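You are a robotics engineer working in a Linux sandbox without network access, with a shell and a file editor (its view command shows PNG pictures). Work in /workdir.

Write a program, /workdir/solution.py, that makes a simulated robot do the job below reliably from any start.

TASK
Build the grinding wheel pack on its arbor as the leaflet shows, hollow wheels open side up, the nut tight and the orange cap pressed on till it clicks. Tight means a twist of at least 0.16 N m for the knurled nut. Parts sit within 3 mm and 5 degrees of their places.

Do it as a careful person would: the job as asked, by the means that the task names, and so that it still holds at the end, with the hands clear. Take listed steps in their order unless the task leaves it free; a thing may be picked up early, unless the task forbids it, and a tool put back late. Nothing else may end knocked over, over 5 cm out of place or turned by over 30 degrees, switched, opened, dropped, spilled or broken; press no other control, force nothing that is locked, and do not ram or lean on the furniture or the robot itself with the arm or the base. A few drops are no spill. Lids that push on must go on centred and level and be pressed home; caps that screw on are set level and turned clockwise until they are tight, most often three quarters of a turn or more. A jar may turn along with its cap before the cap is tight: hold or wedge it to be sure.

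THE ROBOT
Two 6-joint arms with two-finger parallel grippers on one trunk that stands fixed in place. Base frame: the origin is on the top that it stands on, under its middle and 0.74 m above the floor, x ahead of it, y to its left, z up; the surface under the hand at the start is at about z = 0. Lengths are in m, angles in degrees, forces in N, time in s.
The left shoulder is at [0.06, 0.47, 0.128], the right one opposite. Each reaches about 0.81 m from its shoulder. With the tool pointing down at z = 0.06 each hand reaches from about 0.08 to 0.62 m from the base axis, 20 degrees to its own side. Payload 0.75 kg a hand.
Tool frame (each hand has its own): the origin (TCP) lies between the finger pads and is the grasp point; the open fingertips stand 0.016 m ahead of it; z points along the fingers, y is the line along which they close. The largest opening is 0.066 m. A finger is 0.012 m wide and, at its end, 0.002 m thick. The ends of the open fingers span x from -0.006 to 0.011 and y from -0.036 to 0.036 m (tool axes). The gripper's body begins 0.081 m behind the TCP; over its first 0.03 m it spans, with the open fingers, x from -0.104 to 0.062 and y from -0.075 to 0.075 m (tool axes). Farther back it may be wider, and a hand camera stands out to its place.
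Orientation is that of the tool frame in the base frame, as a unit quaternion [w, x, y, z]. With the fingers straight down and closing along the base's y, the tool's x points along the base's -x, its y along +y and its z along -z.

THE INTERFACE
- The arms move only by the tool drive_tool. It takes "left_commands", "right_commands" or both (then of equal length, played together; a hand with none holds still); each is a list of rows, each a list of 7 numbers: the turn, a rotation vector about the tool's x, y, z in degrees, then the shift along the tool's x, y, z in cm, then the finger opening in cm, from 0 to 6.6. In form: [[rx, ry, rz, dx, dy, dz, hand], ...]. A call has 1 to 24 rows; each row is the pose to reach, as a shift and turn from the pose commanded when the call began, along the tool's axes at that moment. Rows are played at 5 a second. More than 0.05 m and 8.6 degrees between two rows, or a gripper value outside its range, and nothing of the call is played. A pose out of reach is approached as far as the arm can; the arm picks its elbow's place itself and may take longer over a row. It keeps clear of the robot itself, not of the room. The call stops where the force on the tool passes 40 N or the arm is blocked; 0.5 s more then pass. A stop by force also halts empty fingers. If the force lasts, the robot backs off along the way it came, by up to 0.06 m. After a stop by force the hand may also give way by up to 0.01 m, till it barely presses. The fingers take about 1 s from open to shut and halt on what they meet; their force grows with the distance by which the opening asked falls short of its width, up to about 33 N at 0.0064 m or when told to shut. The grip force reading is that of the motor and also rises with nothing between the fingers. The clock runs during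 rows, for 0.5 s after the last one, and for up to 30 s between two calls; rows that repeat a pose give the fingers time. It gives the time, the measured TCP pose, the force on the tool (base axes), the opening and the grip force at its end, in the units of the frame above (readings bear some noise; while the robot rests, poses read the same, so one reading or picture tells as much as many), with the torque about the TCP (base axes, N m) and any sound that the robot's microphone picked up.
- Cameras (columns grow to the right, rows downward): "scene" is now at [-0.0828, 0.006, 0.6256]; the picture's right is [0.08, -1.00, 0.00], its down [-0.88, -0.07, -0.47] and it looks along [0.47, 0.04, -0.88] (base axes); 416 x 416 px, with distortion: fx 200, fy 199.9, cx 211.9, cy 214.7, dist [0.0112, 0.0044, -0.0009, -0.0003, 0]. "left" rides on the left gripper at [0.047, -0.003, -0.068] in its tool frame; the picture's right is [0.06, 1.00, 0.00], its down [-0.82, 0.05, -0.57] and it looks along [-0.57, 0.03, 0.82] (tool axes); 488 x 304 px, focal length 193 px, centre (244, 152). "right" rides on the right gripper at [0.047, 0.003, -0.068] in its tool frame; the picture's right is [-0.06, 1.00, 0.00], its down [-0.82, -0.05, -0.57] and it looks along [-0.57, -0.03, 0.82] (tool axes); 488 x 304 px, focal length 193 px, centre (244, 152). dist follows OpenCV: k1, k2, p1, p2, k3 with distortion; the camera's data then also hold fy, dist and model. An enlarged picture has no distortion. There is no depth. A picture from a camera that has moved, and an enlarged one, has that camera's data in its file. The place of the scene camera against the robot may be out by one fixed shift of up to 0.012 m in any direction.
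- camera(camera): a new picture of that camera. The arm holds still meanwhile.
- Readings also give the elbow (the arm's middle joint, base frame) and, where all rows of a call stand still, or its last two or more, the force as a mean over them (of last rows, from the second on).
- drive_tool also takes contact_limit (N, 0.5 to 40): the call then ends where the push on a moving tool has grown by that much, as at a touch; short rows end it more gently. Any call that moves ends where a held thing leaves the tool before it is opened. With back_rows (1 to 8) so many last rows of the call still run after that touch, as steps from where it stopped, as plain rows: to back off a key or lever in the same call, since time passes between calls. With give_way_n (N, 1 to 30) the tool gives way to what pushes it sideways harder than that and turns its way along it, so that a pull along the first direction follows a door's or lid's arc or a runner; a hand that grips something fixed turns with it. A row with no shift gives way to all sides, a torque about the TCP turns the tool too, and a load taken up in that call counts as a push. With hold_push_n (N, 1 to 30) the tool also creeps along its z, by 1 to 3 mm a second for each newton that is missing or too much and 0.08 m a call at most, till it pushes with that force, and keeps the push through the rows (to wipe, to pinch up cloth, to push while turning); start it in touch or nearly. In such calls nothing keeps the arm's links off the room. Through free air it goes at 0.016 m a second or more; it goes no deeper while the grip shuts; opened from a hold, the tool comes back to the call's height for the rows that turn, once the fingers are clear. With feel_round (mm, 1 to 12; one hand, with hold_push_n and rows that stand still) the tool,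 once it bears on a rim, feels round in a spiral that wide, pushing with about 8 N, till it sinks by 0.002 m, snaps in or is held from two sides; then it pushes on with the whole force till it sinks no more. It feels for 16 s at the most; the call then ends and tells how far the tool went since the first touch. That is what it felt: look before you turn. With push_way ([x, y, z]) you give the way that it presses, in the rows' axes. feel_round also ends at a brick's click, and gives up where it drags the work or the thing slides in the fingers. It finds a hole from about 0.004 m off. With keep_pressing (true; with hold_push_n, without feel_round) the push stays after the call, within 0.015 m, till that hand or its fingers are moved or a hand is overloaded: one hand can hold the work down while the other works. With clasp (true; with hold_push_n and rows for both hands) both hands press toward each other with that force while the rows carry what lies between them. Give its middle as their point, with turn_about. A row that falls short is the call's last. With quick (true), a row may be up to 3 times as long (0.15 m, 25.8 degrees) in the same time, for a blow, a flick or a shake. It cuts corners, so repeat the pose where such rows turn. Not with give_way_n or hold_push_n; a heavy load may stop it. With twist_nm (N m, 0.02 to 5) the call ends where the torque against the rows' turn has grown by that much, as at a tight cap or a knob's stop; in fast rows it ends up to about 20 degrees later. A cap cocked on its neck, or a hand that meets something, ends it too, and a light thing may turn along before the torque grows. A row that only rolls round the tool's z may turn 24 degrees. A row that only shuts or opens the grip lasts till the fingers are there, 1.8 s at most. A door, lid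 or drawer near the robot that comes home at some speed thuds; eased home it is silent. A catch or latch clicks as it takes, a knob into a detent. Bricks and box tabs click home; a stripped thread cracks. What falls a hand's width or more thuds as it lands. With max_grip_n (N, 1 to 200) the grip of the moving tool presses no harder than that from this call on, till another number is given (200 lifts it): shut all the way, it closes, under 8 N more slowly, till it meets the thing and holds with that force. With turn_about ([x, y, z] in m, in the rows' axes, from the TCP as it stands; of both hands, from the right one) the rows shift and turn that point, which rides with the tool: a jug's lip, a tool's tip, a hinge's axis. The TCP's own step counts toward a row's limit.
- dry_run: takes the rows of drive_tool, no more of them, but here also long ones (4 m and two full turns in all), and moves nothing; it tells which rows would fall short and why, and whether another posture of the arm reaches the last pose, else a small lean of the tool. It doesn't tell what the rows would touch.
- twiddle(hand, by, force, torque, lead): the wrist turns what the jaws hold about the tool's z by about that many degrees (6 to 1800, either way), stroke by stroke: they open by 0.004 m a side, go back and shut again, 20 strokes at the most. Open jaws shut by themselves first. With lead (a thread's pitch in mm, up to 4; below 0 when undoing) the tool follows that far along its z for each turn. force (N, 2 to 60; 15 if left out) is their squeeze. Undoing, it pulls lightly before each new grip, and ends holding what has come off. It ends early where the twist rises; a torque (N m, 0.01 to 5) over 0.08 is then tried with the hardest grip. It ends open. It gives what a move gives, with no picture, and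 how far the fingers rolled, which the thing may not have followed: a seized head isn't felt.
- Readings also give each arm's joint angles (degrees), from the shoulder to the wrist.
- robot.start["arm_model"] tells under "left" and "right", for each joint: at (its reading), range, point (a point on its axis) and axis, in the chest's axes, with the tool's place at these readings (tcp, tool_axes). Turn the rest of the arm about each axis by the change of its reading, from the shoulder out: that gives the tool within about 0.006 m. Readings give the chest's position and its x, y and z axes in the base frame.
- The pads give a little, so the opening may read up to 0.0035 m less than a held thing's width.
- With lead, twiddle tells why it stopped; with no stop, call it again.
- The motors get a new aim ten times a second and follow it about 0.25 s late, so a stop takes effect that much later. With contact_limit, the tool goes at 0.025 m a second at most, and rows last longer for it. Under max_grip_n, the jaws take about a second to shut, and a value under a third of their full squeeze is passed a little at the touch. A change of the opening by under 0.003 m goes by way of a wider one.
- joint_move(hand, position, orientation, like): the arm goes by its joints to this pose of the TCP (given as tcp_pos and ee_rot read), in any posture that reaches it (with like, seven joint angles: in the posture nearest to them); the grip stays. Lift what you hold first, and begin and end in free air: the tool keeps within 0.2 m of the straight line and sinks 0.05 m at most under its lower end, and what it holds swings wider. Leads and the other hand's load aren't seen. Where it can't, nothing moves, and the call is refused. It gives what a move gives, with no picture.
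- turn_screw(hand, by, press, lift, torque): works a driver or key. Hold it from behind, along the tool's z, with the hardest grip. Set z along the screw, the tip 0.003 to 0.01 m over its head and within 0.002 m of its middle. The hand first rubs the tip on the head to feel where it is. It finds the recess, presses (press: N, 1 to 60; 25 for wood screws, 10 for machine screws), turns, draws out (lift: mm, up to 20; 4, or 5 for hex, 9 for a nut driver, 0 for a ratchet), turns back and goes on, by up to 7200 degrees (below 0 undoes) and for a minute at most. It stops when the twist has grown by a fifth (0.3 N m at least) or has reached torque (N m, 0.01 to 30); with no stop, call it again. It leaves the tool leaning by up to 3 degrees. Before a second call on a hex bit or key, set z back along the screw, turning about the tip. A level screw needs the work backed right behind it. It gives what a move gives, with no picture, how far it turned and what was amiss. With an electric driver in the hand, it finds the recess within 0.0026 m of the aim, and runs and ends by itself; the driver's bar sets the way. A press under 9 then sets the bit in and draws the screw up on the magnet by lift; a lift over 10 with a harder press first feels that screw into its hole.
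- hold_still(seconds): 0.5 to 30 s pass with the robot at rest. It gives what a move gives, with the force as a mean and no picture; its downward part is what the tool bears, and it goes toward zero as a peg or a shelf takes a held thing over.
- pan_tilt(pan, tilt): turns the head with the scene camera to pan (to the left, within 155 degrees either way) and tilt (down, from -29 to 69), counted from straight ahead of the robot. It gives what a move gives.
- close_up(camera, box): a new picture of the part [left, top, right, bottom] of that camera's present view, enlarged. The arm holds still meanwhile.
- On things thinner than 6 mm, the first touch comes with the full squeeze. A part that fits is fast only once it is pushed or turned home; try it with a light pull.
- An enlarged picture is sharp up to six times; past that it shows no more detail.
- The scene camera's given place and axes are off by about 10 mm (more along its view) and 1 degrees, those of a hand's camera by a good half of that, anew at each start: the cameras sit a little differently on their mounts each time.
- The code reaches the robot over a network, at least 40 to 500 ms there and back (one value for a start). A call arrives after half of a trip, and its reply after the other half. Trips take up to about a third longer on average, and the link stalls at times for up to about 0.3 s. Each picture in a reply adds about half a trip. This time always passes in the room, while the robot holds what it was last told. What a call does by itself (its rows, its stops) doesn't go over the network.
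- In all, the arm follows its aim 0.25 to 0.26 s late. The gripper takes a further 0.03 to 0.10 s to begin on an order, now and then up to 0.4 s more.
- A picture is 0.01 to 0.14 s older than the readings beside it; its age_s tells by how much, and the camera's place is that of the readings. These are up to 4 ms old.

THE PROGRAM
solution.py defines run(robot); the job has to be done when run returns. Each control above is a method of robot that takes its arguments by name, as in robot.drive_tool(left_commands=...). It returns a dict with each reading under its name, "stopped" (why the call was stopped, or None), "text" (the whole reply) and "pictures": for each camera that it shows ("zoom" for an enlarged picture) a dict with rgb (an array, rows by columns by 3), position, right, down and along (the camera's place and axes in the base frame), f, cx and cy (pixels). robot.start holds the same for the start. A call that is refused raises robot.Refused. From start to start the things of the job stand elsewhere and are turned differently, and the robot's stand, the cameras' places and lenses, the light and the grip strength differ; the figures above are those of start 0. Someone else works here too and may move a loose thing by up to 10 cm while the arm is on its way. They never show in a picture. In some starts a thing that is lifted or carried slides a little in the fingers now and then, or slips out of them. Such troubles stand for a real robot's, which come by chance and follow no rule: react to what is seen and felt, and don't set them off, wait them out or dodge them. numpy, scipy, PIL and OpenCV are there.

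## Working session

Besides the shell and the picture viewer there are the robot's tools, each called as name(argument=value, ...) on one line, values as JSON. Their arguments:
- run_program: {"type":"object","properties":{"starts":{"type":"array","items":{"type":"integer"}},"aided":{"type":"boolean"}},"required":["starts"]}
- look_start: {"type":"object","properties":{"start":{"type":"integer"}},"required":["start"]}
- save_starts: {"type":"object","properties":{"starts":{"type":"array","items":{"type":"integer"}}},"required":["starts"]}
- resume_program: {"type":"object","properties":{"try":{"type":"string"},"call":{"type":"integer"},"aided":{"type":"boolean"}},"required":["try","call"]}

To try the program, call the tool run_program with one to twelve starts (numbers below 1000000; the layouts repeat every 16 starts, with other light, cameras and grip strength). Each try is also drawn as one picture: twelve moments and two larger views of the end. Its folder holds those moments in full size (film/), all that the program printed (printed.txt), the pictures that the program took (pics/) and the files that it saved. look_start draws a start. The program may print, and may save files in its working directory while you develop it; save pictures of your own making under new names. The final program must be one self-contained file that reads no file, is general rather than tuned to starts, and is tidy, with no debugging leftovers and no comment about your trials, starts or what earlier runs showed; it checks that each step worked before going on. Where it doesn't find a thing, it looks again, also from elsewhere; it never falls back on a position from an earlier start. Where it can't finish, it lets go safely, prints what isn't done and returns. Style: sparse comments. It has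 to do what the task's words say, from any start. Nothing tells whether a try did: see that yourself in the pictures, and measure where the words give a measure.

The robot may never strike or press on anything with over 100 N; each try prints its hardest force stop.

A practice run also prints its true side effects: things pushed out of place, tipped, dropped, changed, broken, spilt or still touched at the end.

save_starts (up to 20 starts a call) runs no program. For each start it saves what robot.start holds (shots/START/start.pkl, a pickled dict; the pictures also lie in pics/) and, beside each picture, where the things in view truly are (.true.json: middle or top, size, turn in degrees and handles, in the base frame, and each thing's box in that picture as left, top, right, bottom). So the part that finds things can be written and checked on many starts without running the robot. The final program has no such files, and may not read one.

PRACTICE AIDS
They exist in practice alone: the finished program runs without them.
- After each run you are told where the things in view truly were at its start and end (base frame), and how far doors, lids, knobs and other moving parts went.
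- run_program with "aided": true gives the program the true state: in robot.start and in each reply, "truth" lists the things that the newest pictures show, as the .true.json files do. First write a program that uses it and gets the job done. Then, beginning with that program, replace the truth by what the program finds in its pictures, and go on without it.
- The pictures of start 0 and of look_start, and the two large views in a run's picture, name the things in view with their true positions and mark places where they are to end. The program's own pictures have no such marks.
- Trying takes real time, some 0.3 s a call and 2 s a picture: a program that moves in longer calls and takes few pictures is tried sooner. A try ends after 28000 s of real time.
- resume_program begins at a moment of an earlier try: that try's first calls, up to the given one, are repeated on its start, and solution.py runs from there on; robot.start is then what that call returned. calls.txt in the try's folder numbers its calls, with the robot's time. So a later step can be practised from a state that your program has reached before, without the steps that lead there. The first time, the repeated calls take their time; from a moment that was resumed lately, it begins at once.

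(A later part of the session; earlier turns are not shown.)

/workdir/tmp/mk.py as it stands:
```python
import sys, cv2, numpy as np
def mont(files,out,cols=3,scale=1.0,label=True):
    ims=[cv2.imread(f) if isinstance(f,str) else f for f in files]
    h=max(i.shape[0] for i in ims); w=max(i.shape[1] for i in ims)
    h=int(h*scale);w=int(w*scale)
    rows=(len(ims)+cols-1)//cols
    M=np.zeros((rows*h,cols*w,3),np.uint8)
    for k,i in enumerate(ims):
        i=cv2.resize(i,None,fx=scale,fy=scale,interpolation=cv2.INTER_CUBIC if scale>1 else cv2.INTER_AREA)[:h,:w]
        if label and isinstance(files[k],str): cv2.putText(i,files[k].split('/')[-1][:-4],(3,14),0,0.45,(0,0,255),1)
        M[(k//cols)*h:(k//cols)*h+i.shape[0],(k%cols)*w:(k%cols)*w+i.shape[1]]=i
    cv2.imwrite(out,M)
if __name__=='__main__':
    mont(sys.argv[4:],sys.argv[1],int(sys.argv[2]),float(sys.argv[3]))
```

```bash
cd /workdir && cat dev/base.py dev/a_geo.py dev/b_fit.py dev/c_models.py dev/tools.py
```

```text
import numpy as np, pickle, time
from scipy.spatial.transform import Rotation as Rot
np.set_printoptions(precision=4,suppress=True,linewidth=200)
def qR(q): return Rot.from_quat([q[1],q[2],q[3],q[0]]).as_matrix()
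def rv(v): return Rot.from_rotvec(np.radians(v)).as_matrix()
def vr(R): return np.degrees(Rot.from_matrix(R).as_rotvec())
DOWN=np.diag([-1.,1,-1])
def down(yaw,pitch=0): return rv([0,0,yaw])@DOWN@rv([0,pitch,0])
class Bot:
    def __init__(s,robot):
        s.r=robot; s.last=dict(robot.start); s.log=[('start',{},robot.start)]; s.op={'left':6.6,'right':6.6}
    def call(s,name,**k):
        r=getattr(s.r,name)(**k); s.log.append((name,k,r))
        if 'left_tcp_pos' in r or 'right_tcp_pos' in r: s.last.update(r)
        return r
    def pose(s,h): return np.array(s.last[h+'_tcp_pos']),qR(s.last[h+'_ee_rot'])
    def rel(s,h,dp,dR=np.eye(3),op=None,step=0.03,rstep=7,hold=0,**k):
        if op is not None: s.op[h]=op
        w=vr(dR); n=int(max(1,np.ceil(np.linalg.norm(dp)/step),np.ceil(np.linalg.norm(w)/rstep)))
        rows=[[*(w*(i+1)/n),*(np.array(dp)*100*(i+1)/n),s.op[h]] for i in range(n)]
        rows+=[rows[-1]]*hold
        return s.call('drive_tool',**{h+'_commands':[[float(x) for x in r] for r in rows]},**k)
    def goto(s,h,p,R,it=2,**k):
        for i in range(it):
            p0,R0=s.pose(h)
            r=s.rel(h,R0.T@(np.array(p)-p0),R0.T@R,**k)
            p0,R0=s.pose(h)
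            print(h,'goto',i,'err mm',(p0-p)*1e3,'deg',vr(R0@R.T),r['stopped'],r[h+'_ft_force'],'t',r['time_s'])
        return r
    def save(s): pickle.dump(s.log,open('log.pkl','wb'))
class Kin:
    def __init__(s,start,h):
        m=start['arm_model'][h]; k=[0,1,3,4,5,6]; s.k=k
        s.at=np.array(m['at'])[k]; s.rng=np.array(m['range'])[k]
        C=np.array(start['chest axes']).T; c=np.array(start['chest position'])
        s.pt=np.array(m['point'])[k]@C.T+c; s.ax=np.array(m['axis'])[k]@C.T
        s.ax/=np.linalg.norm(s.ax,axis=1)[:,None]
        s.tcp=C@np.array(m['tcp'])+c; s.R=Rot.from_matrix(C@np.array(m['tool_axes']).T).as_matrix()
    def fk(s,q):
        R=np.eye(3);t=np.zeros(3);P=[];W=[]
        for i in range(6):
            P.append(R@s.pt[i]+t);W.append(R@s.ax[i])
            Ri=rv(s.ax[i]*(q[i]-s.at[i])); t=R@(s.pt[i]-Ri@s.pt[i])+t; R=R@Ri
        p=R@s.tcp+t; P=np.array(P);W=np.array(W)
        return p,R@s.R,np.vstack([np.cross(W,p-P).T,W.T])
    def ik(s,p,R,q):
        q=np.array(q,float)
        for i in range(30):
            p0,R0,J=s.fk(q); e=np.r_[p-p0,np.radians(vr(R@R0.T))]
            if np.abs(e).max()<1e-6: break
            d=np.degrees(np.linalg.solve(J.T@J+1e-6*np.eye(6),J.T@e)); q+=d*min(1,20/np.abs(d).max())
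        return q
import cv2
import numpy as np
from scipy.optimize import least_squares
from scipy.spatial.transform import Rotation

MM = 0.001
X, Y, Z = np.eye(3)
DOWN = np.diag([-1.0, 1.0, -1.0])
norm = np.linalg.norm


def unit(v):
    return v / (norm(v, axis=-1, keepdims=True) + 1e-12)


def turn(degrees):
    return Rotation.from_rotvec(np.radians(degrees)).as_matrix()


def turn_of(R):
    return np.degrees(Rotation.from_matrix(R).as_rotvec())


def angle(a, b):
    return np.degrees(np.arccos(np.clip(unit(a) @ unit(b), -1, 1)))


def swing(a, b):
    """The least rotation that takes direction a to direction b."""
    axis = np.cross(a, b)
    if norm(axis) < 1e-9:
        axis = np.cross(a, X if abs(a[0]) < 0.9 else Y)
    return turn(unit(axis) * angle(a, b))


class Pose:
    def __init__(self, R=np.eye(3), p=np.zeros(3)):
        self.R, self.p = np.array(R, float), np.array(p, float)

    def __matmul__(self, other):
        return Pose(self.R @ other.R, self(other.p))

    def __call__(self, points):
        return np.asarray(points) @ self.R.T + self.p

    @property
    def inv(self):
        return Pose(self.R.T, -self.p @ self.R)

    @property
    def z(self):
        return self.R[:, 2]

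    def shifted(self, by):
        return Pose(self.R, self.p + by)

    def turned(self, R, about=None):
        about = self.p if about is None else about
        return Pose(R @ self.R, about + R @ (self.p - about))


def upright(p, axis=Z):
    return Pose(swing(Z, axis), p)
from a_geo import *  # DEV


def sample(image, uv):
    flat = np.float32(uv.reshape(-1, 2) - 0.5)
    rows = -(-len(flat) // 1000)
    grid = np.resize(flat, (rows, 1000, 2))
    out = cv2.remap(image, grid, None, cv2.INTER_LINEAR, borderMode=cv2.BORDER_CONSTANT)
    return out.reshape(rows * 1000, -1)[:len(flat)].reshape(*uv.shape[:-1], -1)


class View:
    """A picture with its camera's pose, and the edges in it."""

    def __init__(self, picture, pose):
        self.rgb, self.pose, self.f = picture["rgb"], pose, picture["f"]
        self.centre = np.array([picture["cx"], picture["cy"]], float)
        self.size = np.array(self.rgb.shape[1::-1])
        self.free = np.ones(self.rgb.shape[:2], np.float32)
        self.image = cv2.GaussianBlur(np.float32(self.rgb) / 255, (0, 0), 1.0)
        tone = np.sqrt(self.image + 0.01)
        gx, gy = (cv2.Sobel(tone, cv2.CV_32F, *d) / 8 for d in ((1, 0), (0, 1)))
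        self.tensor = np.dstack([(gx * gx).sum(2), (gx * gy).sum(2), (gy * gy).sum(2)])
        self.strength = np.sqrt(self.tensor[..., 0] + self.tensor[..., 2])
        self.floor = 3 * np.median(self.strength) + 0.004
        self.fields = {}

    def project(self, points):
        local = (points - self.pose.p) @ self.pose.R
        return self.f * local[..., :2] / np.maximum(local[..., 2:], 5 * MM) + self.centre

    def ray(self, uv):
        flat = (np.asarray(uv, float) - self.centre) / self.f
        return unit(np.concatenate([flat, np.ones_like(flat[..., :1])], -1) @ self.pose.R.T)

    def on_level(self, uv, height):
        ray = self.ray(uv)
        return self.pose.p + ray * (height - self.pose.p[2]) / ray[..., 2:]

    def pixel_size(self, point):
        return max((point - self.pose.p) @ self.pose.z, 5 * MM) / self.f

    def lines(self, points, tangents):
        """Where edge points fall in the picture, and their normals there."""
        uv = self.project(points)
        along = unit(self.project(points + 0.1 * MM * tangents) - uv)
        return uv, along[..., ::-1] * [1, -1]

    def field(self, blur):
        """Thin edges as doubled-angle vectors, spread by so many pixels."""
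        if blur not in self.fields:
            a, b = self.tensor[..., 0] - self.tensor[..., 2], 2 * self.tensor[..., 1]
            way = np.arctan2(b, a) / 2
            step = np.dstack([np.cos(way), np.sin(way)])
            grid = np.dstack(np.meshgrid(*map(np.arange, self.size))) + 0.5
            beside = np.maximum(sample(self.strength, grid + step), sample(self.strength, grid - step))
            power = self.strength ** 2
            gain = (self.strength >= beside[..., 0]) / (power + self.floor ** 2)
            thin = np.float32(np.dstack([a * gain, b * gain]))
            self.fields[blur] = cv2.GaussianBlur(thin, (0, 0), blur) * np.float32(2.5 * blur)
        return self.fields[blur]

    def support(self, uv, normal, blur):
        field = sample(self.field(blur), uv)
        nx, ny = normal[..., 0], normal[..., 1]
        return np.clip(field[..., 0] * (nx * nx - ny * ny) + field[..., 1] * 2 * nx * ny, -0.3, 1)

    def nearest_edges(self, uv, normal, spread):
        """For each point the offset along its normal to the likeliest edge, and a weight."""
        offsets = np.arange(-np.ceil(2.5 * spread) - 1, np.ceil(2.5 * spread) + 1.1, 1.0)
        t = sample(self.tensor, uv[:, None] + offsets[:, None] * normal[:, None])
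        nx, ny = normal[:, :1], normal[:, 1:]
        across = t[..., 0] * nx * nx + 2 * t[..., 1] * nx * ny + t[..., 2] * ny * ny
        g = np.sqrt(np.maximum(across, 0))
        left, mid, right = g[:, :-2], g[:, 1:-1], g[:, 2:]
        peak = (mid > left) & (mid >= right) & (across > 0.7 * (t[..., 0] + t[..., 2]))[:, 1:-1]
        at = offsets[1:-1] + 0.5 * (left - right) / np.minimum(left - 2 * mid + right, -1e-9) * peak
        weight = peak * mid ** 2 / (mid ** 2 + self.floor ** 2) * np.exp(-0.5 * (at / spread) ** 2)
        best = np.arange(len(uv)), weight.argmax(1)
        return at[best], weight[best] * sample(self.free, uv)[:, 0]


class Shape:
    """Bodies of revolution on one axis, each an outline of (radius, height) in mm."""
    CELL = 0.25

    def __init__(self, *outlines, faint=()):
        self.outlines = [np.array(o, float) for o in outlines]
        corners = np.vstack(self.outlines)
        self.radius, self.low, self.high = corners[:, 0].max(), corners[:, 1].min(), corners[:, 1].max()
        self.circles = np.array([c for c in np.unique(corners, axis=0) if c[0] > 0 and tuple(c) not in faint])
        solid = np.zeros((int((self.high - self.low) / self.CELL) + 9, int(self.radius / self.CELL) + 5), np.uint8)
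        for outline in self.outlines:
            cv2.fillPoly(solid, [np.int32(np.round((outline - [0, self.low]) / self.CELL + [0, 4]))], 1)
        self.solid = cv2.erode(solid, np.ones((3, 3), np.uint8)) > 0
        self.cache = {}

    def hides(self, points, eye):
        """Whether the body lies between these points and the eye, all in its own frame."""
        points, ray = points / MM, unit(eye - points)
        flat = np.maximum(ray[:, 0] ** 2 + ray[:, 1] ** 2, 1e-9)
        middle = -(points[:, :2] * ray[:, :2]).sum(1) / flat
        half = np.sqrt(np.maximum(middle ** 2 - ((points[:, :2] ** 2).sum(1) - self.radius ** 2) / flat, 0))
        ends = (np.array([[self.low], [self.high]]) - points[:, 2]) / np.where(abs(ray[:, 2]) > 1e-6, ray[:, 2], 1e-6)
        first = np.maximum(np.maximum(middle - half, ends.min(0)), 0.6)
        last = np.maximum(np.minimum(middle + half, ends.max(0)), first)
        steps = first[:, None] + (last - first)[:, None] * np.linspace(0, 1, 40) ** 1.5
        path = points[:, None] + steps[..., None] * ray[:, None]
        col = np.minimum(np.hypot(path[..., 0], path[..., 1]) / self.CELL + 0.5, self.solid.shape[1] - 1)
        row = np.clip((path[..., 2] - self.low) / self.CELL + 4.5, 0, self.solid.shape[0] - 1)
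        return self.solid[row.astype(int), col.astype(int)].any(1)

    def facing(self, out, up):
        """The visible edges for an eye at (out, 0, up), in mm."""
        points, tangents = [], []
        for r, z in self.circles:
            way = np.linspace(0, 2 * np.pi, int(24 + 1.6 * r), endpoint=False)
            points.append(np.c_[r * np.cos(way), r * np.sin(way), 0 * way + z])
            tangents.append(np.c_[-np.sin(way), np.cos(way), 0 * way])
        for outline in self.outlines:
            for a, b in zip(outline, outline[1:]):
                rise = b - a
                cos = (a[0] - rise[0] * (a[1] - up) / rise[1]) / max(out, 1e-3) if abs(rise[1]) > 3 else 2
                if abs(cos) < 1 and a[0] > 0:
                    r, z = (a + np.linspace(0, 1, int(norm(rise) / 2.5) + 3)[1:-1, None] * rise).T
                    for sin in np.sqrt(1 - cos * cos) * np.array([1, -1]):
                        points.append(np.c_[r * cos, r * sin, z])
                        tangents.append(np.tile(unit(np.array([rise[0] * cos, rise[0] * sin, rise[1]])), (len(r), 1)))
        points, tangents = np.vstack(points) * MM, np.vstack(tangents)
        seen = ~self.hides(points, np.array([out, 0, up]) * MM)
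        return points[seen], tangents[seen]

    def edges(self, eye):
        """The visible edge points and their tangents, in the shape's own frame."""
        out, reach = np.hypot(eye[0], eye[1]), norm(eye)
        key = round(np.degrees(np.arctan2(out, eye[2])) / 2), round(np.log(reach) * 8)
        if key not in self.cache:
            lean, reach = np.radians(2 * key[0]), np.exp(key[1] / 8) / MM
            self.cache[key] = self.facing(reach * np.sin(lean), reach * np.cos(lean))
        R = turn(Z * np.degrees(np.arctan2(eye[1], eye[0])))
        points, tangents = self.cache[key]
        return points @ R.T, tangents @ R.T


def visible(view, shape, pose, screen=None):
    points, tangents = shape.edges(pose.inv(view.pose.p))
    if screen:
        body, place = screen
        seen = ~body.hides((place.inv @ pose)(points), place.inv(view.pose.p))
        points, tangents = points[seen], tangents[seen]
    return points, tangents


def match(view, shape, pose, screen=None, blur=1.0):
    """The share of the shape's edges that the picture shows, and the share that it could show."""
    points, tangents = visible(view, shape, pose, screen)
    uv, normal = view.lines(pose(points), tangents @ pose.R.T)
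    free = sample(view.free, uv)[:, 0]
    return (view.support(uv, normal, blur) * free).sum() / max(free.sum(), 10), free.mean()


def refine(view, shape, pose, spreads, slack=(20 * MM, 20), screen=None, prior=None):
    """Draws the pose onto the picture's edges; slack (m, degrees) ties it to the prior."""
    prior = prior or pose
    stiff = np.repeat([1 / slack[0], 1 / np.radians(slack[1])], 3) * 3
    for spread in spreads:
        points, tangents = visible(view, shape, pose, screen)
        world = pose(points)
        uv, normal = view.lines(world, tangents @ pose.R.T)
        offset, weight = view.nearest_edges(uv, normal, spread)
        local = (world - view.pose.p) @ view.pose.R
        slope = np.c_[normal, -(normal * local[:, :2]).sum(1) / local[:, 2]] * view.f / local[:, 2:] @ view.pose.R.T
        rows = np.c_[slope, np.cross(world - pose.p, slope)]
        away = np.r_[prior.p - pose.p, np.radians(turn_of(prior.R @ pose.R.T))]
        weight = weight / spread ** 2
        step = np.linalg.solve(rows.T @ (rows * weight[:, None]) + np.diag(stiff ** 2),
                               rows.T @ (weight * offset) + stiff ** 2 * away)
        pose = Pose(turn(np.degrees(step[3:])) @ pose.R, pose.p + step[:3])
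    return pose


def scan(view, shape, pose, shifts, blur, screen=None):
    """The edge support of the pose under each of these shifts."""
    points, tangents = visible(view, shape, pose, screen)
    skip = max(1, len(points) // 130)
    world = pose(points[::skip])
    _, normal = view.lines(world, tangents[::skip] @ pose.R.T)
    return view.support(view.project(world + shifts[:, None]), normal, blur).mean(1)


def shifts_round(view, point, reach, step, depths=(0,)):
    ray = unit(point - view.pose.p)
    across = swing(Z, ray)[:, :2]
    line = np.arange(-round(reach / step), round(reach / step) + 1) * step
    flat = np.stack(np.meshgrid(line, line), -1).reshape(-1, 2)
    flat = flat[norm(flat, axis=1) <= reach * 1.05]
    return np.vstack([flat @ across.T + ray * depth for depth in depths])
from b_fit import *  # DEV


class Fingers:
    """The outline of both fingertips at an opening, in the tool frame."""
    LINES = [((8.4, 0, 16), (-1.4, 0, 16), 10, 0.15, 0.85),
             ((-1.4, 0, 16), (-16.1, 4.1, -24), 24, 0.05, 1),
             ((8.4, 1.85, 16), (12.4, 10.75, -4), 20, 0.08, 1)]

    def __init__(self, opening):
        points, tangents = [], []
        for side in (1, -1):
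            for a, b, count, first, last in self.LINES:
                a, b = ((np.array(end) * MM + Y * opening / 2) * [1, side, 1] for end in (a, b))
                points.append(a + (b - a) * np.linspace(first, last, count)[:, None])
                tangents.append(np.tile(unit(b - a), (count, 1)))
        self.outline = np.vstack(points), np.vstack(tangents)

    def edges(self, eye):
        return self.outline
import sys,pickle; sys.path.insert(0,'/workdir/dev'); sys.path.insert(0,'/workdir/tmp')
from b_fit import *
from mk import mont
np.set_printoptions(precision=2,suppress=True,linewidth=200)
def given(c):
    R=np.array([c['right'],c['down'],c['along']]).T
    return Pose(Rotation.from_matrix(R).as_matrix(),c['position'])
def toolpose(r,h):
    q=r[h+'_ee_rot']; return Pose(Rotation.from_quat([q[1],q[2],q[3],q[0]]).as_matrix(),r[h+'_tcp_pos'])
def zooms(run):
    log=pickle.load(open(run+'/log.pkl','rb')); last=dict(log[0][2]); out=[]
    for n,k,r in log[1:]:
        last.update({a:b for a,b in r.items() if a!='pictures'})
        if n=='close_up': out.append((k['camera'],r['pictures']['zoom'],dict(last)))
    return log[0][2],out
def draw(view,shape,pose,screen=None,sc=2,im=None,col=(0,255,0)):
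    if im is None: im=cv2.resize(view.rgb[...,::-1],None,fx=sc,fy=sc,interpolation=cv2.INTER_CUBIC)
    p,t=visible(view,shape,pose,screen); uv,n=view.lines(pose(p),t@pose.R.T); s=view.support(uv,n,1.0)
    for (u,v),q in zip(uv,s):
        if abs(u)<5000 and abs(v)<5000: cv2.circle(im,(int((u*sc-0.5)*16),int((v*sc-0.5)*16)),16,col if q>0.3 else (255,0,255),-1,cv2.LINE_AA,4)
    return im
from c_models import *
def mount_from(c,r,h):
    M=toolpose(r,h).inv@given(c); v=View(c,M); F=Fingers(r[h+'_opening'])
    t=np.clip((v.image.max(2)-0.2)/0.15,0,1); d=View(dict(c,rgb=np.uint8(np.dstack([t]*3)*200+30)),M)
    sh=shifts_round(v,np.array([0,0,.016]),0.02,0.0015,np.arange(-20,21,2)*MM)
    P=Pose(p=sh[scan(d,F,Pose(),sh,2*v.f/193).argmax()]); P=refine(d,F,P,[4,3,2,2],(0.02,0.5)); P=refine(v,F,P,[1.5,1,1,1],(0.02,2),prior=Pose())
    return M,P.inv@M,match(v,F,P)[0]
def calview(c,cal):
    return View(c,given(c)@cal[0].inv@cal[1])
def bundle(mk,params,obs,iters=6,spread=(2,1.5,1,1,1,1),sig=1.0):
    """obs: list of [view,pose]; mk(params)->shape. numeric jacobian through nearest model points"""
    from scipy.spatial import cKDTree
    params=np.array(params,float); p0=params.copy(); n=len(params)
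    for it in range(iters):
        S=mk(params); Sd=[mk(params+0.02*np.eye(n)[i]) for i in range(n)]
        H=np.eye(n)/sig**2; g=(p0-params)/sig**2
        for o in obs:
            v=o[0]; o[1]=P=refine(v,S,o[1],[spread[it]]*3)
            p,t=visible(v,S,P); uv,nr=v.lines(P(p),t@P.R.T); off,w=v.nearest_edges(uv,nr,spread[it])
            J=[]
            for i in range(n):
                q,_=visible(v,Sd[i],P); d,k=cKDTree(q).query(p); ok=d<0.05*MM
                J.append(((v.project(P(q[k]))-uv)*nr).sum(1)*ok/0.02)
            for i in range(6):
                e=np.eye(6)[i]; Q=Pose(turn(e[3:]*0.01)@P.R,P.p+e[:3]*1e-5); J.append(((v.project(Q(p))-uv)*nr).sum(1)/0.01)
            J=np.array(J).T; A=J.T@(J*w[:,None]); b=J.T@(w*off); Di=np.linalg.inv(A[n:,n:]+1e-3*np.eye(6))
            H+=A[:n,:n]-A[:n,n:]@Di@A[n:,:n]; g+=b[:n]-A[:n,n:]@Di@b[n:]
        params=params+np.linalg.solve(H,g)
    return params,np.sqrt(np.diag(np.linalg.inv(H)))
```

```bash
cd /workdir && cat tmp/prof.py tmp/arb.py tmp/arb2.py tmp/mk.py; cat shots/0/pics/*scene*.true.json | head -c 5000
```

```text
import sys; sys.path.insert(0,'/workdir/dev')
from tools import *
def ring(R,H):
    def mk(p):
        b,c,e=p[:3]; h=H/2
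        top=[(b,h-c),(b+c,h)]+([(p[3],h)] if len(p)>3 else [])+[(R-e,h),(R,h-e)]
        return Shape(top+[(r,-z) for r,z in top[::-1]]+[top[0]])
    return mk
def pointed(p):
    b,c,y,t,a=p; top=[(b,5-c),(b+c,5),(y,5),(t,5),(28,a)]
    return Shape(top+[(r,-z) for r,z in top[::-1]]+[top[0]])
def bowl(H):
    def mk(p):
        b,c,fr,fz,ri,band,ro=p; h=H/2
        return Shape([(b,c-h),(b,fz-h-c),(b+c,fz-h),(fr,fz-h),(ri,h),(28,h),(28,h-band),(ro,-h),(b+c,-h),(b,c-h)])
    return mk
def cap(p):
    return Shape([(0,8),(p[0],8),(11,8-p[1]),(11,-8),(8,-8),(8,5),(0,5)])
M={'back flange':(ring(21,9),[10.3,1.2,.5]),'flat grinding wheel':(ring(27,10),[10.3,1.2,.5,21.8]),'short spacer':(ring(15,10),[10.3,1.2,.5]),'long spacer':(ring(15,19),[10.3,1.2,.5]),
'clamp collar':(ring(16.5,9),[10.3,1.2,.5]),'knurled nut':(ring(15,20),[8.2,1,1]),'pointed grinding wheel':(pointed,[10.3,1.2,21.5,23,.5]),
'dish grinding wheel':(bowl(14),[10.3,1.2,18,6,25.5,3,20]),'cup grinding wheel':(bowl(20),[10.3,1.2,20,6,25,3,22]),'thread cap':(cap,[9.5,1.5])}
obs={k:[] for k in M}
for run in('runs/006_start4','runs/006_start11'):
    st,zs=zooms(run); cal={}
    for h,c,r in zs:
        if abs(r[h+'_tcp_pos'][1])>0.4 and r[h+'_opening']>0.06: cal[h]=mount_from(c,r,h)
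    T=[t for t in st['truth'] if t['name'] in M]
    for h,c,r in zs:
        if abs(r[h+'_tcp_pos'][1])>0.4: continue
        t=min(T,key=lambda t:norm(np.array(t['centre'][:2])-r[h+'_tcp_pos'][:2])); v=calview(c,cal[h]); S=M[t['name']][0](M[t['name']][1])
        P=Pose(p=t['centre']); px=v.pixel_size(P.p); sh=shifts_round(v,P.p,0.025,px*3,np.arange(-15,16,3)*MM)
        P=P.shifted(sh[scan(v,S,P,sh,3).argmax()]); P=refine(v,S,P,[4,3,3,2,2,1.5]); obs[t['name']].append([v,P,t,h])
ims=[]
for k,(mk,p) in M.items():
    p,sd=bundle(mk,p,obs[k]); print(k,p,sd)
    for v,P,t,h in obs[k]:
        print('    ',h,(P.p-t['centre'])*1e3,turn_of(swing(Z,P.z)),match(v,mk(p),P))
    v,P,t,h=obs[k][-1]; u,w=np.int32(v.project(P.p)*2); im=draw(v,mk(p),P); im=np.pad(im,((220,220),(220,220),(0,0))); ims.append(im[w:w+440,u:u+440].copy())
mont(ims,'tmp/a.png',4)
import sys; sys.path.insert(0,'/workdir/dev')
from tools import *
class Arb(Shape):
    def __init__(s,p):
        hx,hy,sx,sy,sz,sr,sk,hub,hubz,d1,d2,d3,seat,sR,cone,ch,tip,tc,tr,pz=p
        s.p=p
        super().__init__([(0,10),(hub,10),(hub,hubz),(19,hubz),(19,d1),(sR,d1),(sR,d2),(17,d2),(17,d3),(sR,d3),(sR,seat),(10,seat),(10,cone),(tr,cone+ch),(tr,tip-tc),(tr-tc,tip),(0,tip)],faint=[(19,hubz),(19,d1),(17,d2),(17,d3),(hub,hubz)])
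    def edges(s,eye):
        hx,hy,sx,sy,sz,sr,sk=s.p[:7]; pz=s.p[-1]
        P,T=[],[]
        t=np.linspace(-.92,.92,24)[:,None]
        for n,a,half,ln in((X,Y,hx,hy),(-X,Y,hx,hy),(Y,X,hy,hx),(-Y,X,hy,hx)):
            z=0.4 if eye@n/MM>half+3 else pz
            P.append(n*half+a*ln*t+Z*z);T.append(a+0*t)
        w=np.linspace(0,2*np.pi,10,endpoint=False); c=np.c_[np.cos(w),np.sin(w),0*w]
        for i in(1,-1):
            for j in(1,-1):
                for r,z in((sk,sz),(sr,sz-1.5)): P.append(c*r+[i*sx,j*sy,z]);T.append(np.cross(Z,c))
        P=np.vstack(P)*MM;T=np.vstack(T); ok=~s.hides(P,eye); p,t=super().edges(eye)
        return np.vstack([p,P[ok]]),np.vstack([t,T[ok]])
p0=[44,50,36,42,12.5,4.5,2.2,32,28,32,35,40,45,21,133,2,170,1.5,8,9]
if __name__=='__main__':
    st,zs=zooms('runs/007_start4'); cal={zs[i][0]:mount_from(zs[i][1],zs[i][2],zs[i][0]) for i in(0,28)}
    S=Arb(p0); obs=[]; ims=[]
    for i in [4,5,8,10,14,16,19,22,25,32,36,44,47,50,53]:
        h,c,r=zs[i]; v=calview(c,cal[h]); P=Pose(p=[0.205,-0.012,0]); px=v.pixel_size(P.p)
        sh=shifts_round(v,P.p,0.03,px*3,np.arange(-9,10,3)*MM); P=P.shifted(sh[scan(v,S,P,sh,4).argmax()]); P=refine(v,S,P,[6,5,4,3,3,2,2])
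        print(i,h,P.p*1e3,turn_of(P.R),match(v,S,P)); obs.append([v,P]); ims.append(draw(v,S,P,sc=1.15))
    mont(ims,'tmp/a.png',3)
import sys; sys.path.insert(0,'/workdir/tmp')
from arb import *
st,zs=zooms('runs/007_start4'); cal={zs[i][0]:mount_from(zs[i][1],zs[i][2],zs[i][0]) for i in(0,28)}
p0=[45,50,37,42,12.5,4.5,2.2,32,28,33,36,41,47,22,133,2,171,2,8,9]
S=Arb(p0); obs=[]; last=None
for i in range(56):
    if i%28<4: continue
    h,c,r=zs[i]; v=calview(c,cal[h])
    if i%28>=16 and (i%28-16)%3: P=last; P=refine(v,S,P,[6,5,4,3,3,2,2],(0.001,0.3))
    else:
        P=Pose(turn([0,0,-2]),[0.218,-0.012,0]); px=v.pixel_size(P.p)
        sh=shifts_round(v,P.p,0.03,px*3,np.arange(-9,10,3)*MM); P=P.shifted(sh[scan(v,S,P,sh,4).argmax()]); P=refine(v,S,P,[6,5,4,3,3,2,2])
    last=P
    if i%28<16 or (i%28-16)%3<2: obs.append([v,P,i,h])
p,sd=bundle(Arb,p0,obs,8,(3,3,2,2,1.5,1,1,1),sig=2)
print(dict(zip('hx,hy,sx,sy,sz,sr,sk,hub,hubz,d1,d2,d3,seat,sR,cone,ch,tip,tc,tr,pz'.split(','),p.round(2).tolist())));print(sd)
S=Arb(p)
for v,P,i,h in obs:
    if i%28<16: print(i,h,P.p*1e3,P(Z*p[16]*MM)*1e3,turn_of(P.R),round(match(v,S,P)[0],2),zs[i][2][h+'_joint angles'])
mont([draw(o[0],S,o[1],sc=1.7) for o in obs if o[2] in(5,14,20,26,44,47)],'tmp/a.png',2)
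import sys, cv2, numpy as np
def mont(files,out,cols=3,scale=1.0,label=True):
    ims=[cv2.imread(f) if isinstance(f,str) else f for f in files]
    h=max(i.shape[0] for i in ims); w=max(i.shape[1] for i in ims)
    h=int(h*scale);w=int(w*scale)
    rows=(len(ims)+cols-1)//cols
    M=np.zeros((rows*h,cols*w,3),np.uint8)
    for k,i in enumerate(ims):
        i=cv2.resize(i,None,fx=scale,fy=scale,interpolation=cv2.INTER_CUBIC if scale>1 else cv2.INTER_AREA)[:h,:w]
        if label and isinstance(files[k],str): cv2.putText(i,files[k].split('/')[-1][:-4],(3,14),0,0.45,(0,0,255),1)
        M[(k//cols)*h:(k//cols)*h+i.shape[0],(k%cols)*w:(k%cols)*w+i.shape[1]]=i
    cv2.imwrite(out,M)
if __name__=='__main__':
    mont(sys.argv[4:],sys.argv[1],int(sys.argv[2]),float(sys.argv[3]))
{"time_s": 0.0, "things": [{"name": "back flange", "centre": [0.315, -0.136, 0.023], "size": [0.042, 0.042, 0.009], "yaw": -93.0, "tilt": 0, "foot_top_z": [0.018, 0.027], "box": [256, 196, 269, 207]}, {"name": "flat grinding wheel", "centre": [0.182, 0.151, 0.023], "size": [0.054, 0.054, 0.01], "yaw": -109.0, "tilt": 0, "foot_top_z": [0.018, 0.028], "box": [167, 223, 184, 239]}, {"name": "short spacer", "centre": [0.31, 0.276, 0.023], "size": [0.03, 0.03, 0.01], "yaw": -109.0, "tilt": 0, "foot_top_z": [0.018, 0.028], "box": [143, 192, 152, 200]}, {"name": "pointed grinding wheel", "centre": [0.284, 0.2, 0.023], "size": [0.056, 0.056, 0.01], "yaw": -109.0, "tilt": 0, "foot_top_z": [0.018, 0.028], "box": [159, 197, 175, 211]}, {"name": "long spacer", "centre": [0.337, -0.01, 0.01], "size": [0.03, 0.03, 0.019], "yaw": -91.0, "tilt": 0, "foot_top_z": [0.0, 0.019]}, {"name": "dish grinding wheel", "centre": [0.207, 0.38, 0.007], "size": [0.056, 0.056, 0.014], "yaw": 31.0, "tilt": 0, "foot_top_z": [0.0, 0.014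], "box": [103, 214, 120, 228]}, {"name": "short spacer", "centre": [0.391, -0.22, 0.023], "size": [0.03, 0.03, 0.01], "yaw": -93.0, "tilt": 0, "foot_top_z": [0.018, 0.028], "box": [281, 182, 290, 190]}, {"name": "cup grinding wheel", "centre": [0.138, -0.193, 0.01], "size": [0.056, 0.056, 0.02], "yaw": 29.0, "tilt": 0, "foot_top_z": [0.0, 0.02], "box": [274, 243, 293, 261]}, {"name": "clamp collar", "centre": [0.208, 0.226, 0.023], "size": [0.033, 0.033, 0.009], "yaw": -109.0, "tilt": 0, "foot_top_z": [0.018, 0.027], "box": [150, 217, 161, 228]}, {"name": "knurled nut", "centre": [0.178, -0.316, 0.01], "size": [0.03, 0.03, 0.02], "yaw": 24.0, "tilt": 0, "foot_top_z": [0.0, 0.02], "box": [314, 238, 326, 249]}, {"name": "thread cap", "centre": [0.274, -0.097, 0.013], "size": [0.022, 0.022, 0.016], "yaw": -17.0, "tilt": 139, "foot_top_z": [-0.001, 0.027], "box": [248, 210, 255, 216]}, {"name": "peg board", "centre": [0.246, 0.213, 0.012], "size": [0.23, 0.15, 0.023], "yaw": -109.0, "tilt": 0, "foot_top_z": [0.0, 0.023], "box": [123, 188, 201, 246]}, {"name": "peg board", "centre": [0.351, -0.218, 0.012], "size": [0.23, 0.15, 0.023], "yaw": -93.0, "tilt": 0, "foot_top_z": [0.0, 0.023], "box": [252, 178, 319, 220]}, {"name": "wheel pack leaflet", "centre": [0.575, -0.007, 0.133], "size": [0.42, 0.193, 0.265], "yaw": -97.0, "tilt": 0, "foot_top_z": [0.0, 0.265], "box": [174, 71, 302, 176]}]}
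```

View /workdir/start0/pics/000_scene.png

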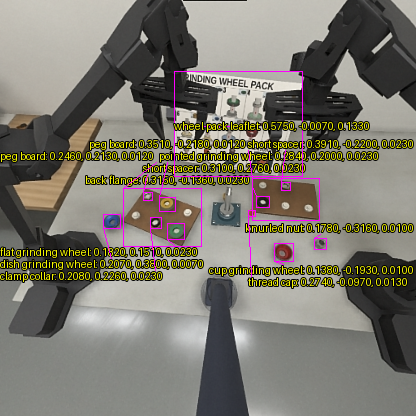

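View /workdir/tmp/a.png

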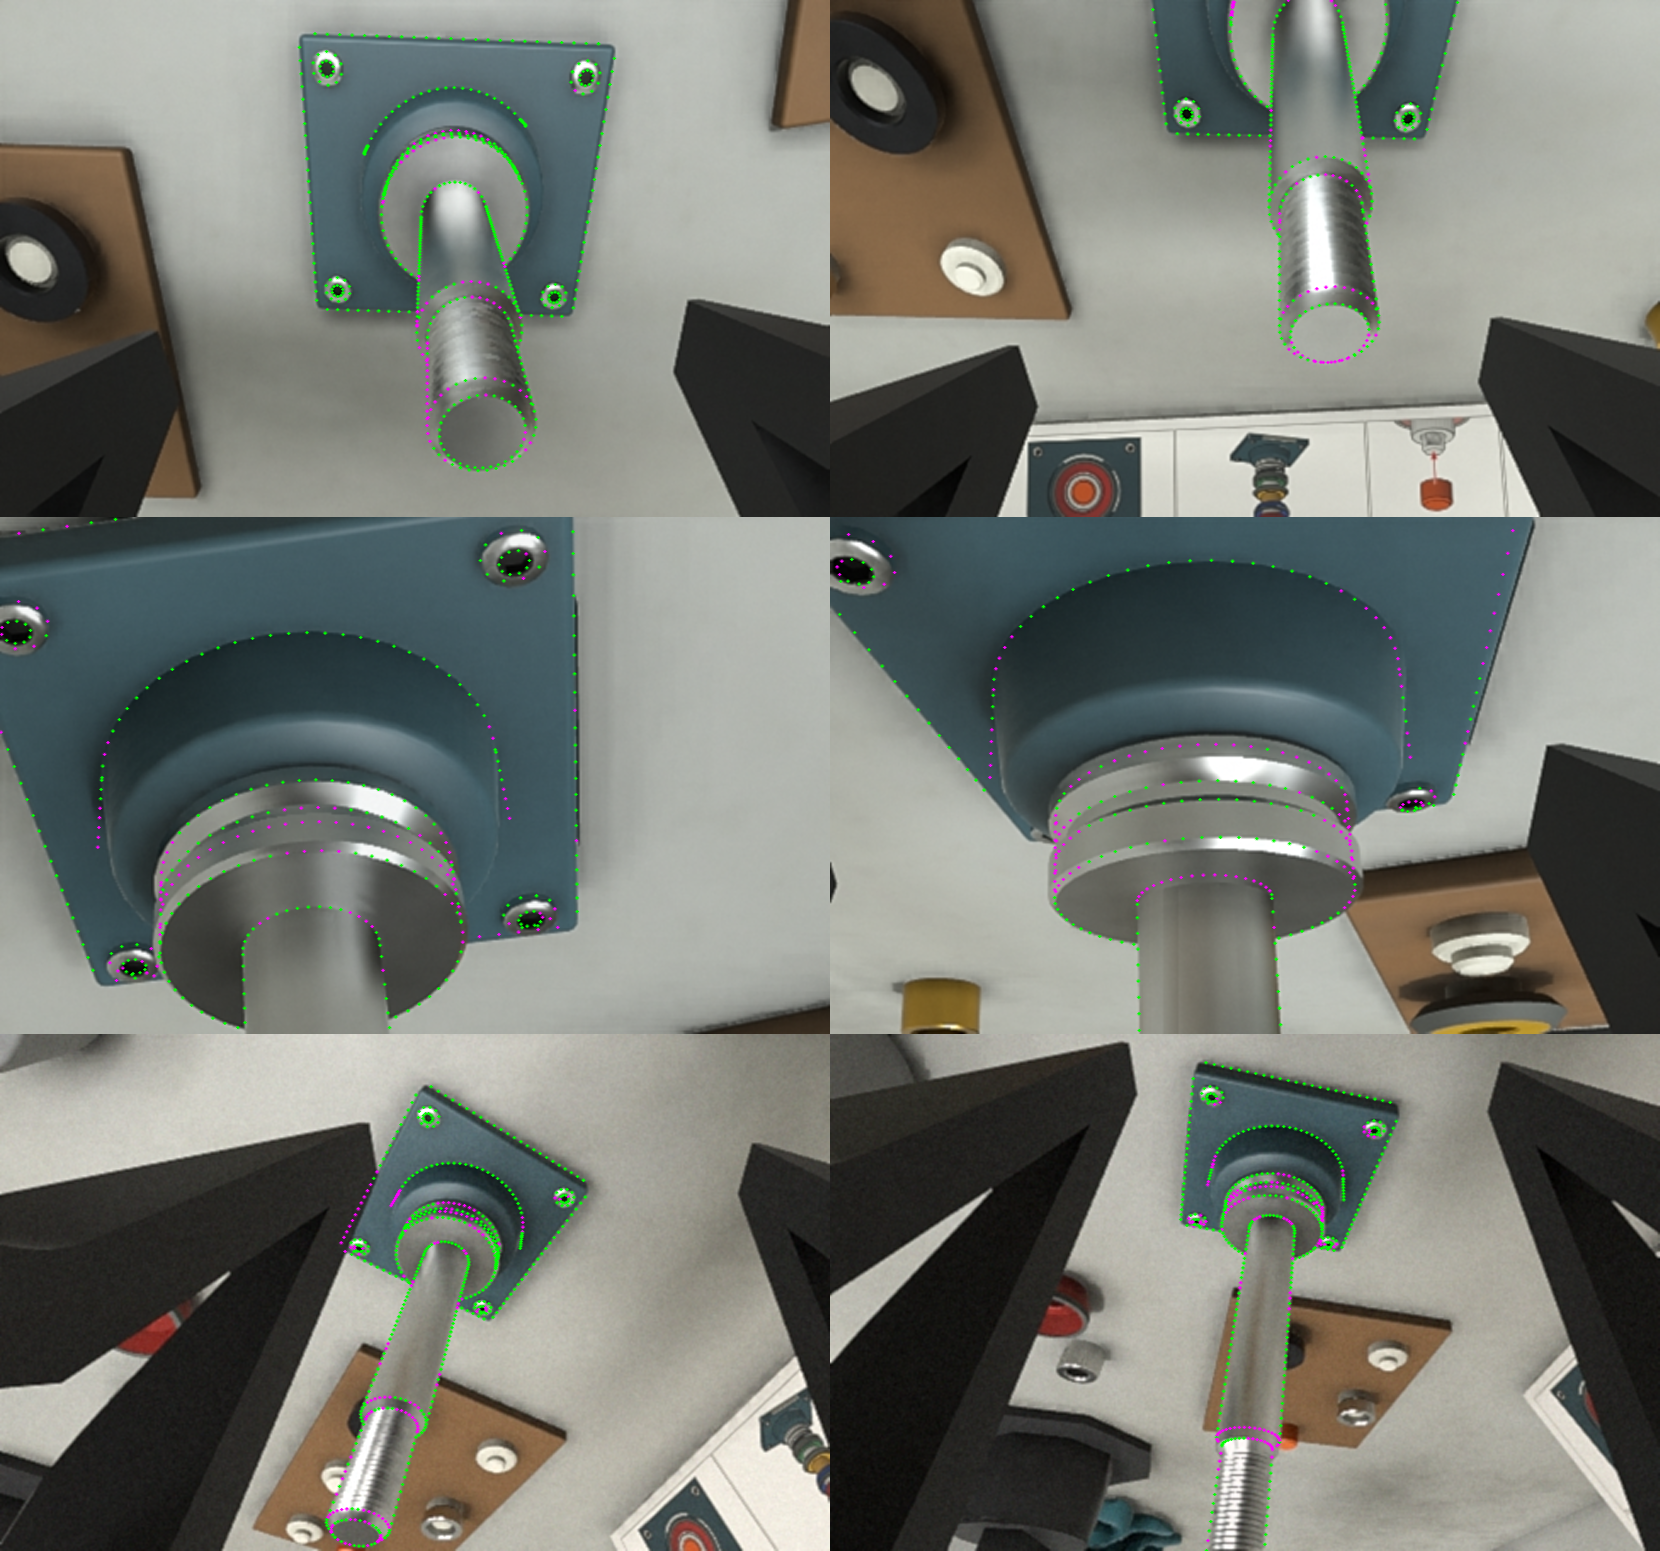

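```bash
cd /workdir && python3 -c "
import pickle,numpy as np
np.set_printoptions(precision=3,suppress=True,linewidth=200)
s=pickle.load(open('shots/0/start.pkl','rb'))
print(s.keys()); print(s['text']); 
for h in('left','right'):
    for k,v in s['arm_model'][h].items(): print(h,k,v)
print({k:(v if k!='rgb' else v.shape) for k,v in s['pictures']['scene'].items()})
"; ls runs/003_start1/pics runs/007_start4
```

```text
dict_keys(['stopped', 'text', 'time_s', 'left_tcp_pos', 'left_ee_rot', 'left_ft_force', 'left_ft_torque', 'left_opening', 'left_finger_force', 'left_joint angles', 'left_elbow', 'right_tcp_pos', 'right_ee_rot', 'right_ft_force', 'right_ft_torque', 'right_opening', 'right_finger_force', 'right_joint angles', 'right_elbow', 'chest position', 'chest axes', 'head pan, tilt', 'pictures', 'arm_model'])
time_s: 0.0
left_tcp_pos: [0.2719, 0.0996, 0.3226]
left_ee_rot: [-0.005, 0.001, 1.0, 0.009]
left_ft_force: [0.6, -0.6, 0.7]
left_ft_torque: [0.01, 0.02, 0.01]
left_opening: 0.0661
left_finger_force: 0.1
left_joint angles: [60.2, 21.1, 0.0, 42.0, 0.1, 118.1, 60.0]
left_elbow: [0.1412, 0.3278, 0.3862]
right_tcp_pos: [0.2582, -0.1301, 0.323]
right_ee_rot: [-0.006, -0.004, 1.0, -0.009]
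right_ft_force: [0.5, 0.0, -0.2]
right_ft_torque: [0.0, -0.03, -0.01]
right_opening: 0.0661
right_finger_force: 0.1
right_joint angles: [59.7, 11.9, 0.0, 56.0, 0.2, 113.4, 59.3]
right_elbow: [0.1213, -0.3659, 0.409]
chest position: [-0.0, 0.0, 0.1279]
chest axes: [[1.0, 0.0004, 0.0], [-0.0004, 1.0, 0.0], [0.0, 0.0, 1.0]]
head pan, tilt: [4.4, 61.8]
left at [60.19, 21.11, 0.0, 41.96, 0.1, 118.14, 60.03]
left range [[-175.0, 175.0], [-104.0, 70.0], [0.0, 0.0], [2.0, 178.0], [-175.0, 175.0], [-105.0, 126.0], [-175.0, 175.0]]
left point [[0.06, 0.47, -0.048], [0.06, 0.47, 0.0], [0.06, 0.47, 0.0], [0.1413, 0.328, 0.2585], [0.2299, 0.1733, 0.3491], [0.2743, 0.096, 0.3944], [0.273, 0.0978, 0.2896]]
left axis [[0.0, 0.0, -1.0], [0.8677, 0.4971, 0.0], [0.0, 0.0, 0.0], [0.8677, 0.4971, 0.0], [-0.4431, 0.7736, -0.453], [0.8681, 0.4964, -0.0016], [0.0118, -0.0174, 0.9998]]
left slides [False, False, False, False, False, False, False]
left tcp [0.272, 0.0995, 0.1947]
left tool_axes [[-0.9999, 0.0029, 0.011], [0.0031, 0.9998, 0.0174], [-0.011, 0.0174, -0.9998]]
right at [59.68, 11.85, 0.0, 55.97, 0.17, 113.38, 59.3]
right range [[-175.0, 175.0], [-104.0, 70.0], [0.0, 0.0], [2.0, 178.0], [-175.0, 175.0], [-105.0, 126.0], [-175.0, 175.0]]
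right point [[0.06, -0.47, -0.048], [0.06, -0.47, 0.0], [0.06, -0.47, 0.0], [0.1205, -0.3665, 0.2814], [0.214, -0.2066, 0.3569], [0.2607, -0.1267, 0.3947], [0.2594, -0.1284, 0.2899]]
right axis [[0.0, 0.0, 1.0], [-0.8633, 0.5048, 0.0], [0.0, 0.0, 0.0], [-0.8633, 0.5048, 0.0], [0.4674, 0.7994, 0.3775], [-0.8638, 0.5038, 0.0028], [-0.013, -0.0167, -0.9998]]
right slides [False, False, False, False, False, False, False]
right tcp [0.2582, -0.13, 0.195]
right tool_axes [[-0.9999, -0.007, 0.0123], [-0.0072, 0.9998, -0.0166], [-0.0122, -0.0167, -0.9998]]
{'position': array([-0.083,  0.006,  0.626]), 'right': array([ 0.078, -0.997,  0.   ]), 'down': array([-0.878, -0.069, -0.473]), 'along': array([ 0.472,  0.037, -0.881]), 'f': 200.0, 'cx': 211.9, 'cy': 214.7, 'fy': 199.9, 'dist': array([ 0.011,  0.004, -0.001, -0.   ,  0.   ]), 'model': 'radial', 'age_s': 0.033, 'rgb': (416, 416, 3)}
runs/003_start1/pics:
000_left.json
000_left.png
000_right.json
000_right.png
000_scene.json
000_scene.png
001_scene.json
001_scene.png
002_zoom.json
002_zoom.png
003_zoom.json
003_zoom.png
004_zoom.json
004_zoom.png
005_zoom.json
005_zoom.png
006_zoom.json
006_zoom.png
007_zoom.json
007_zoom.png
008_zoom.json
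008_zoom.png
009_zoom.json
009_zoom.png

runs/007_start4:
calls.txt
film
film.png
log.pkl
out.txt
pics
printed.txt
solution.py
```

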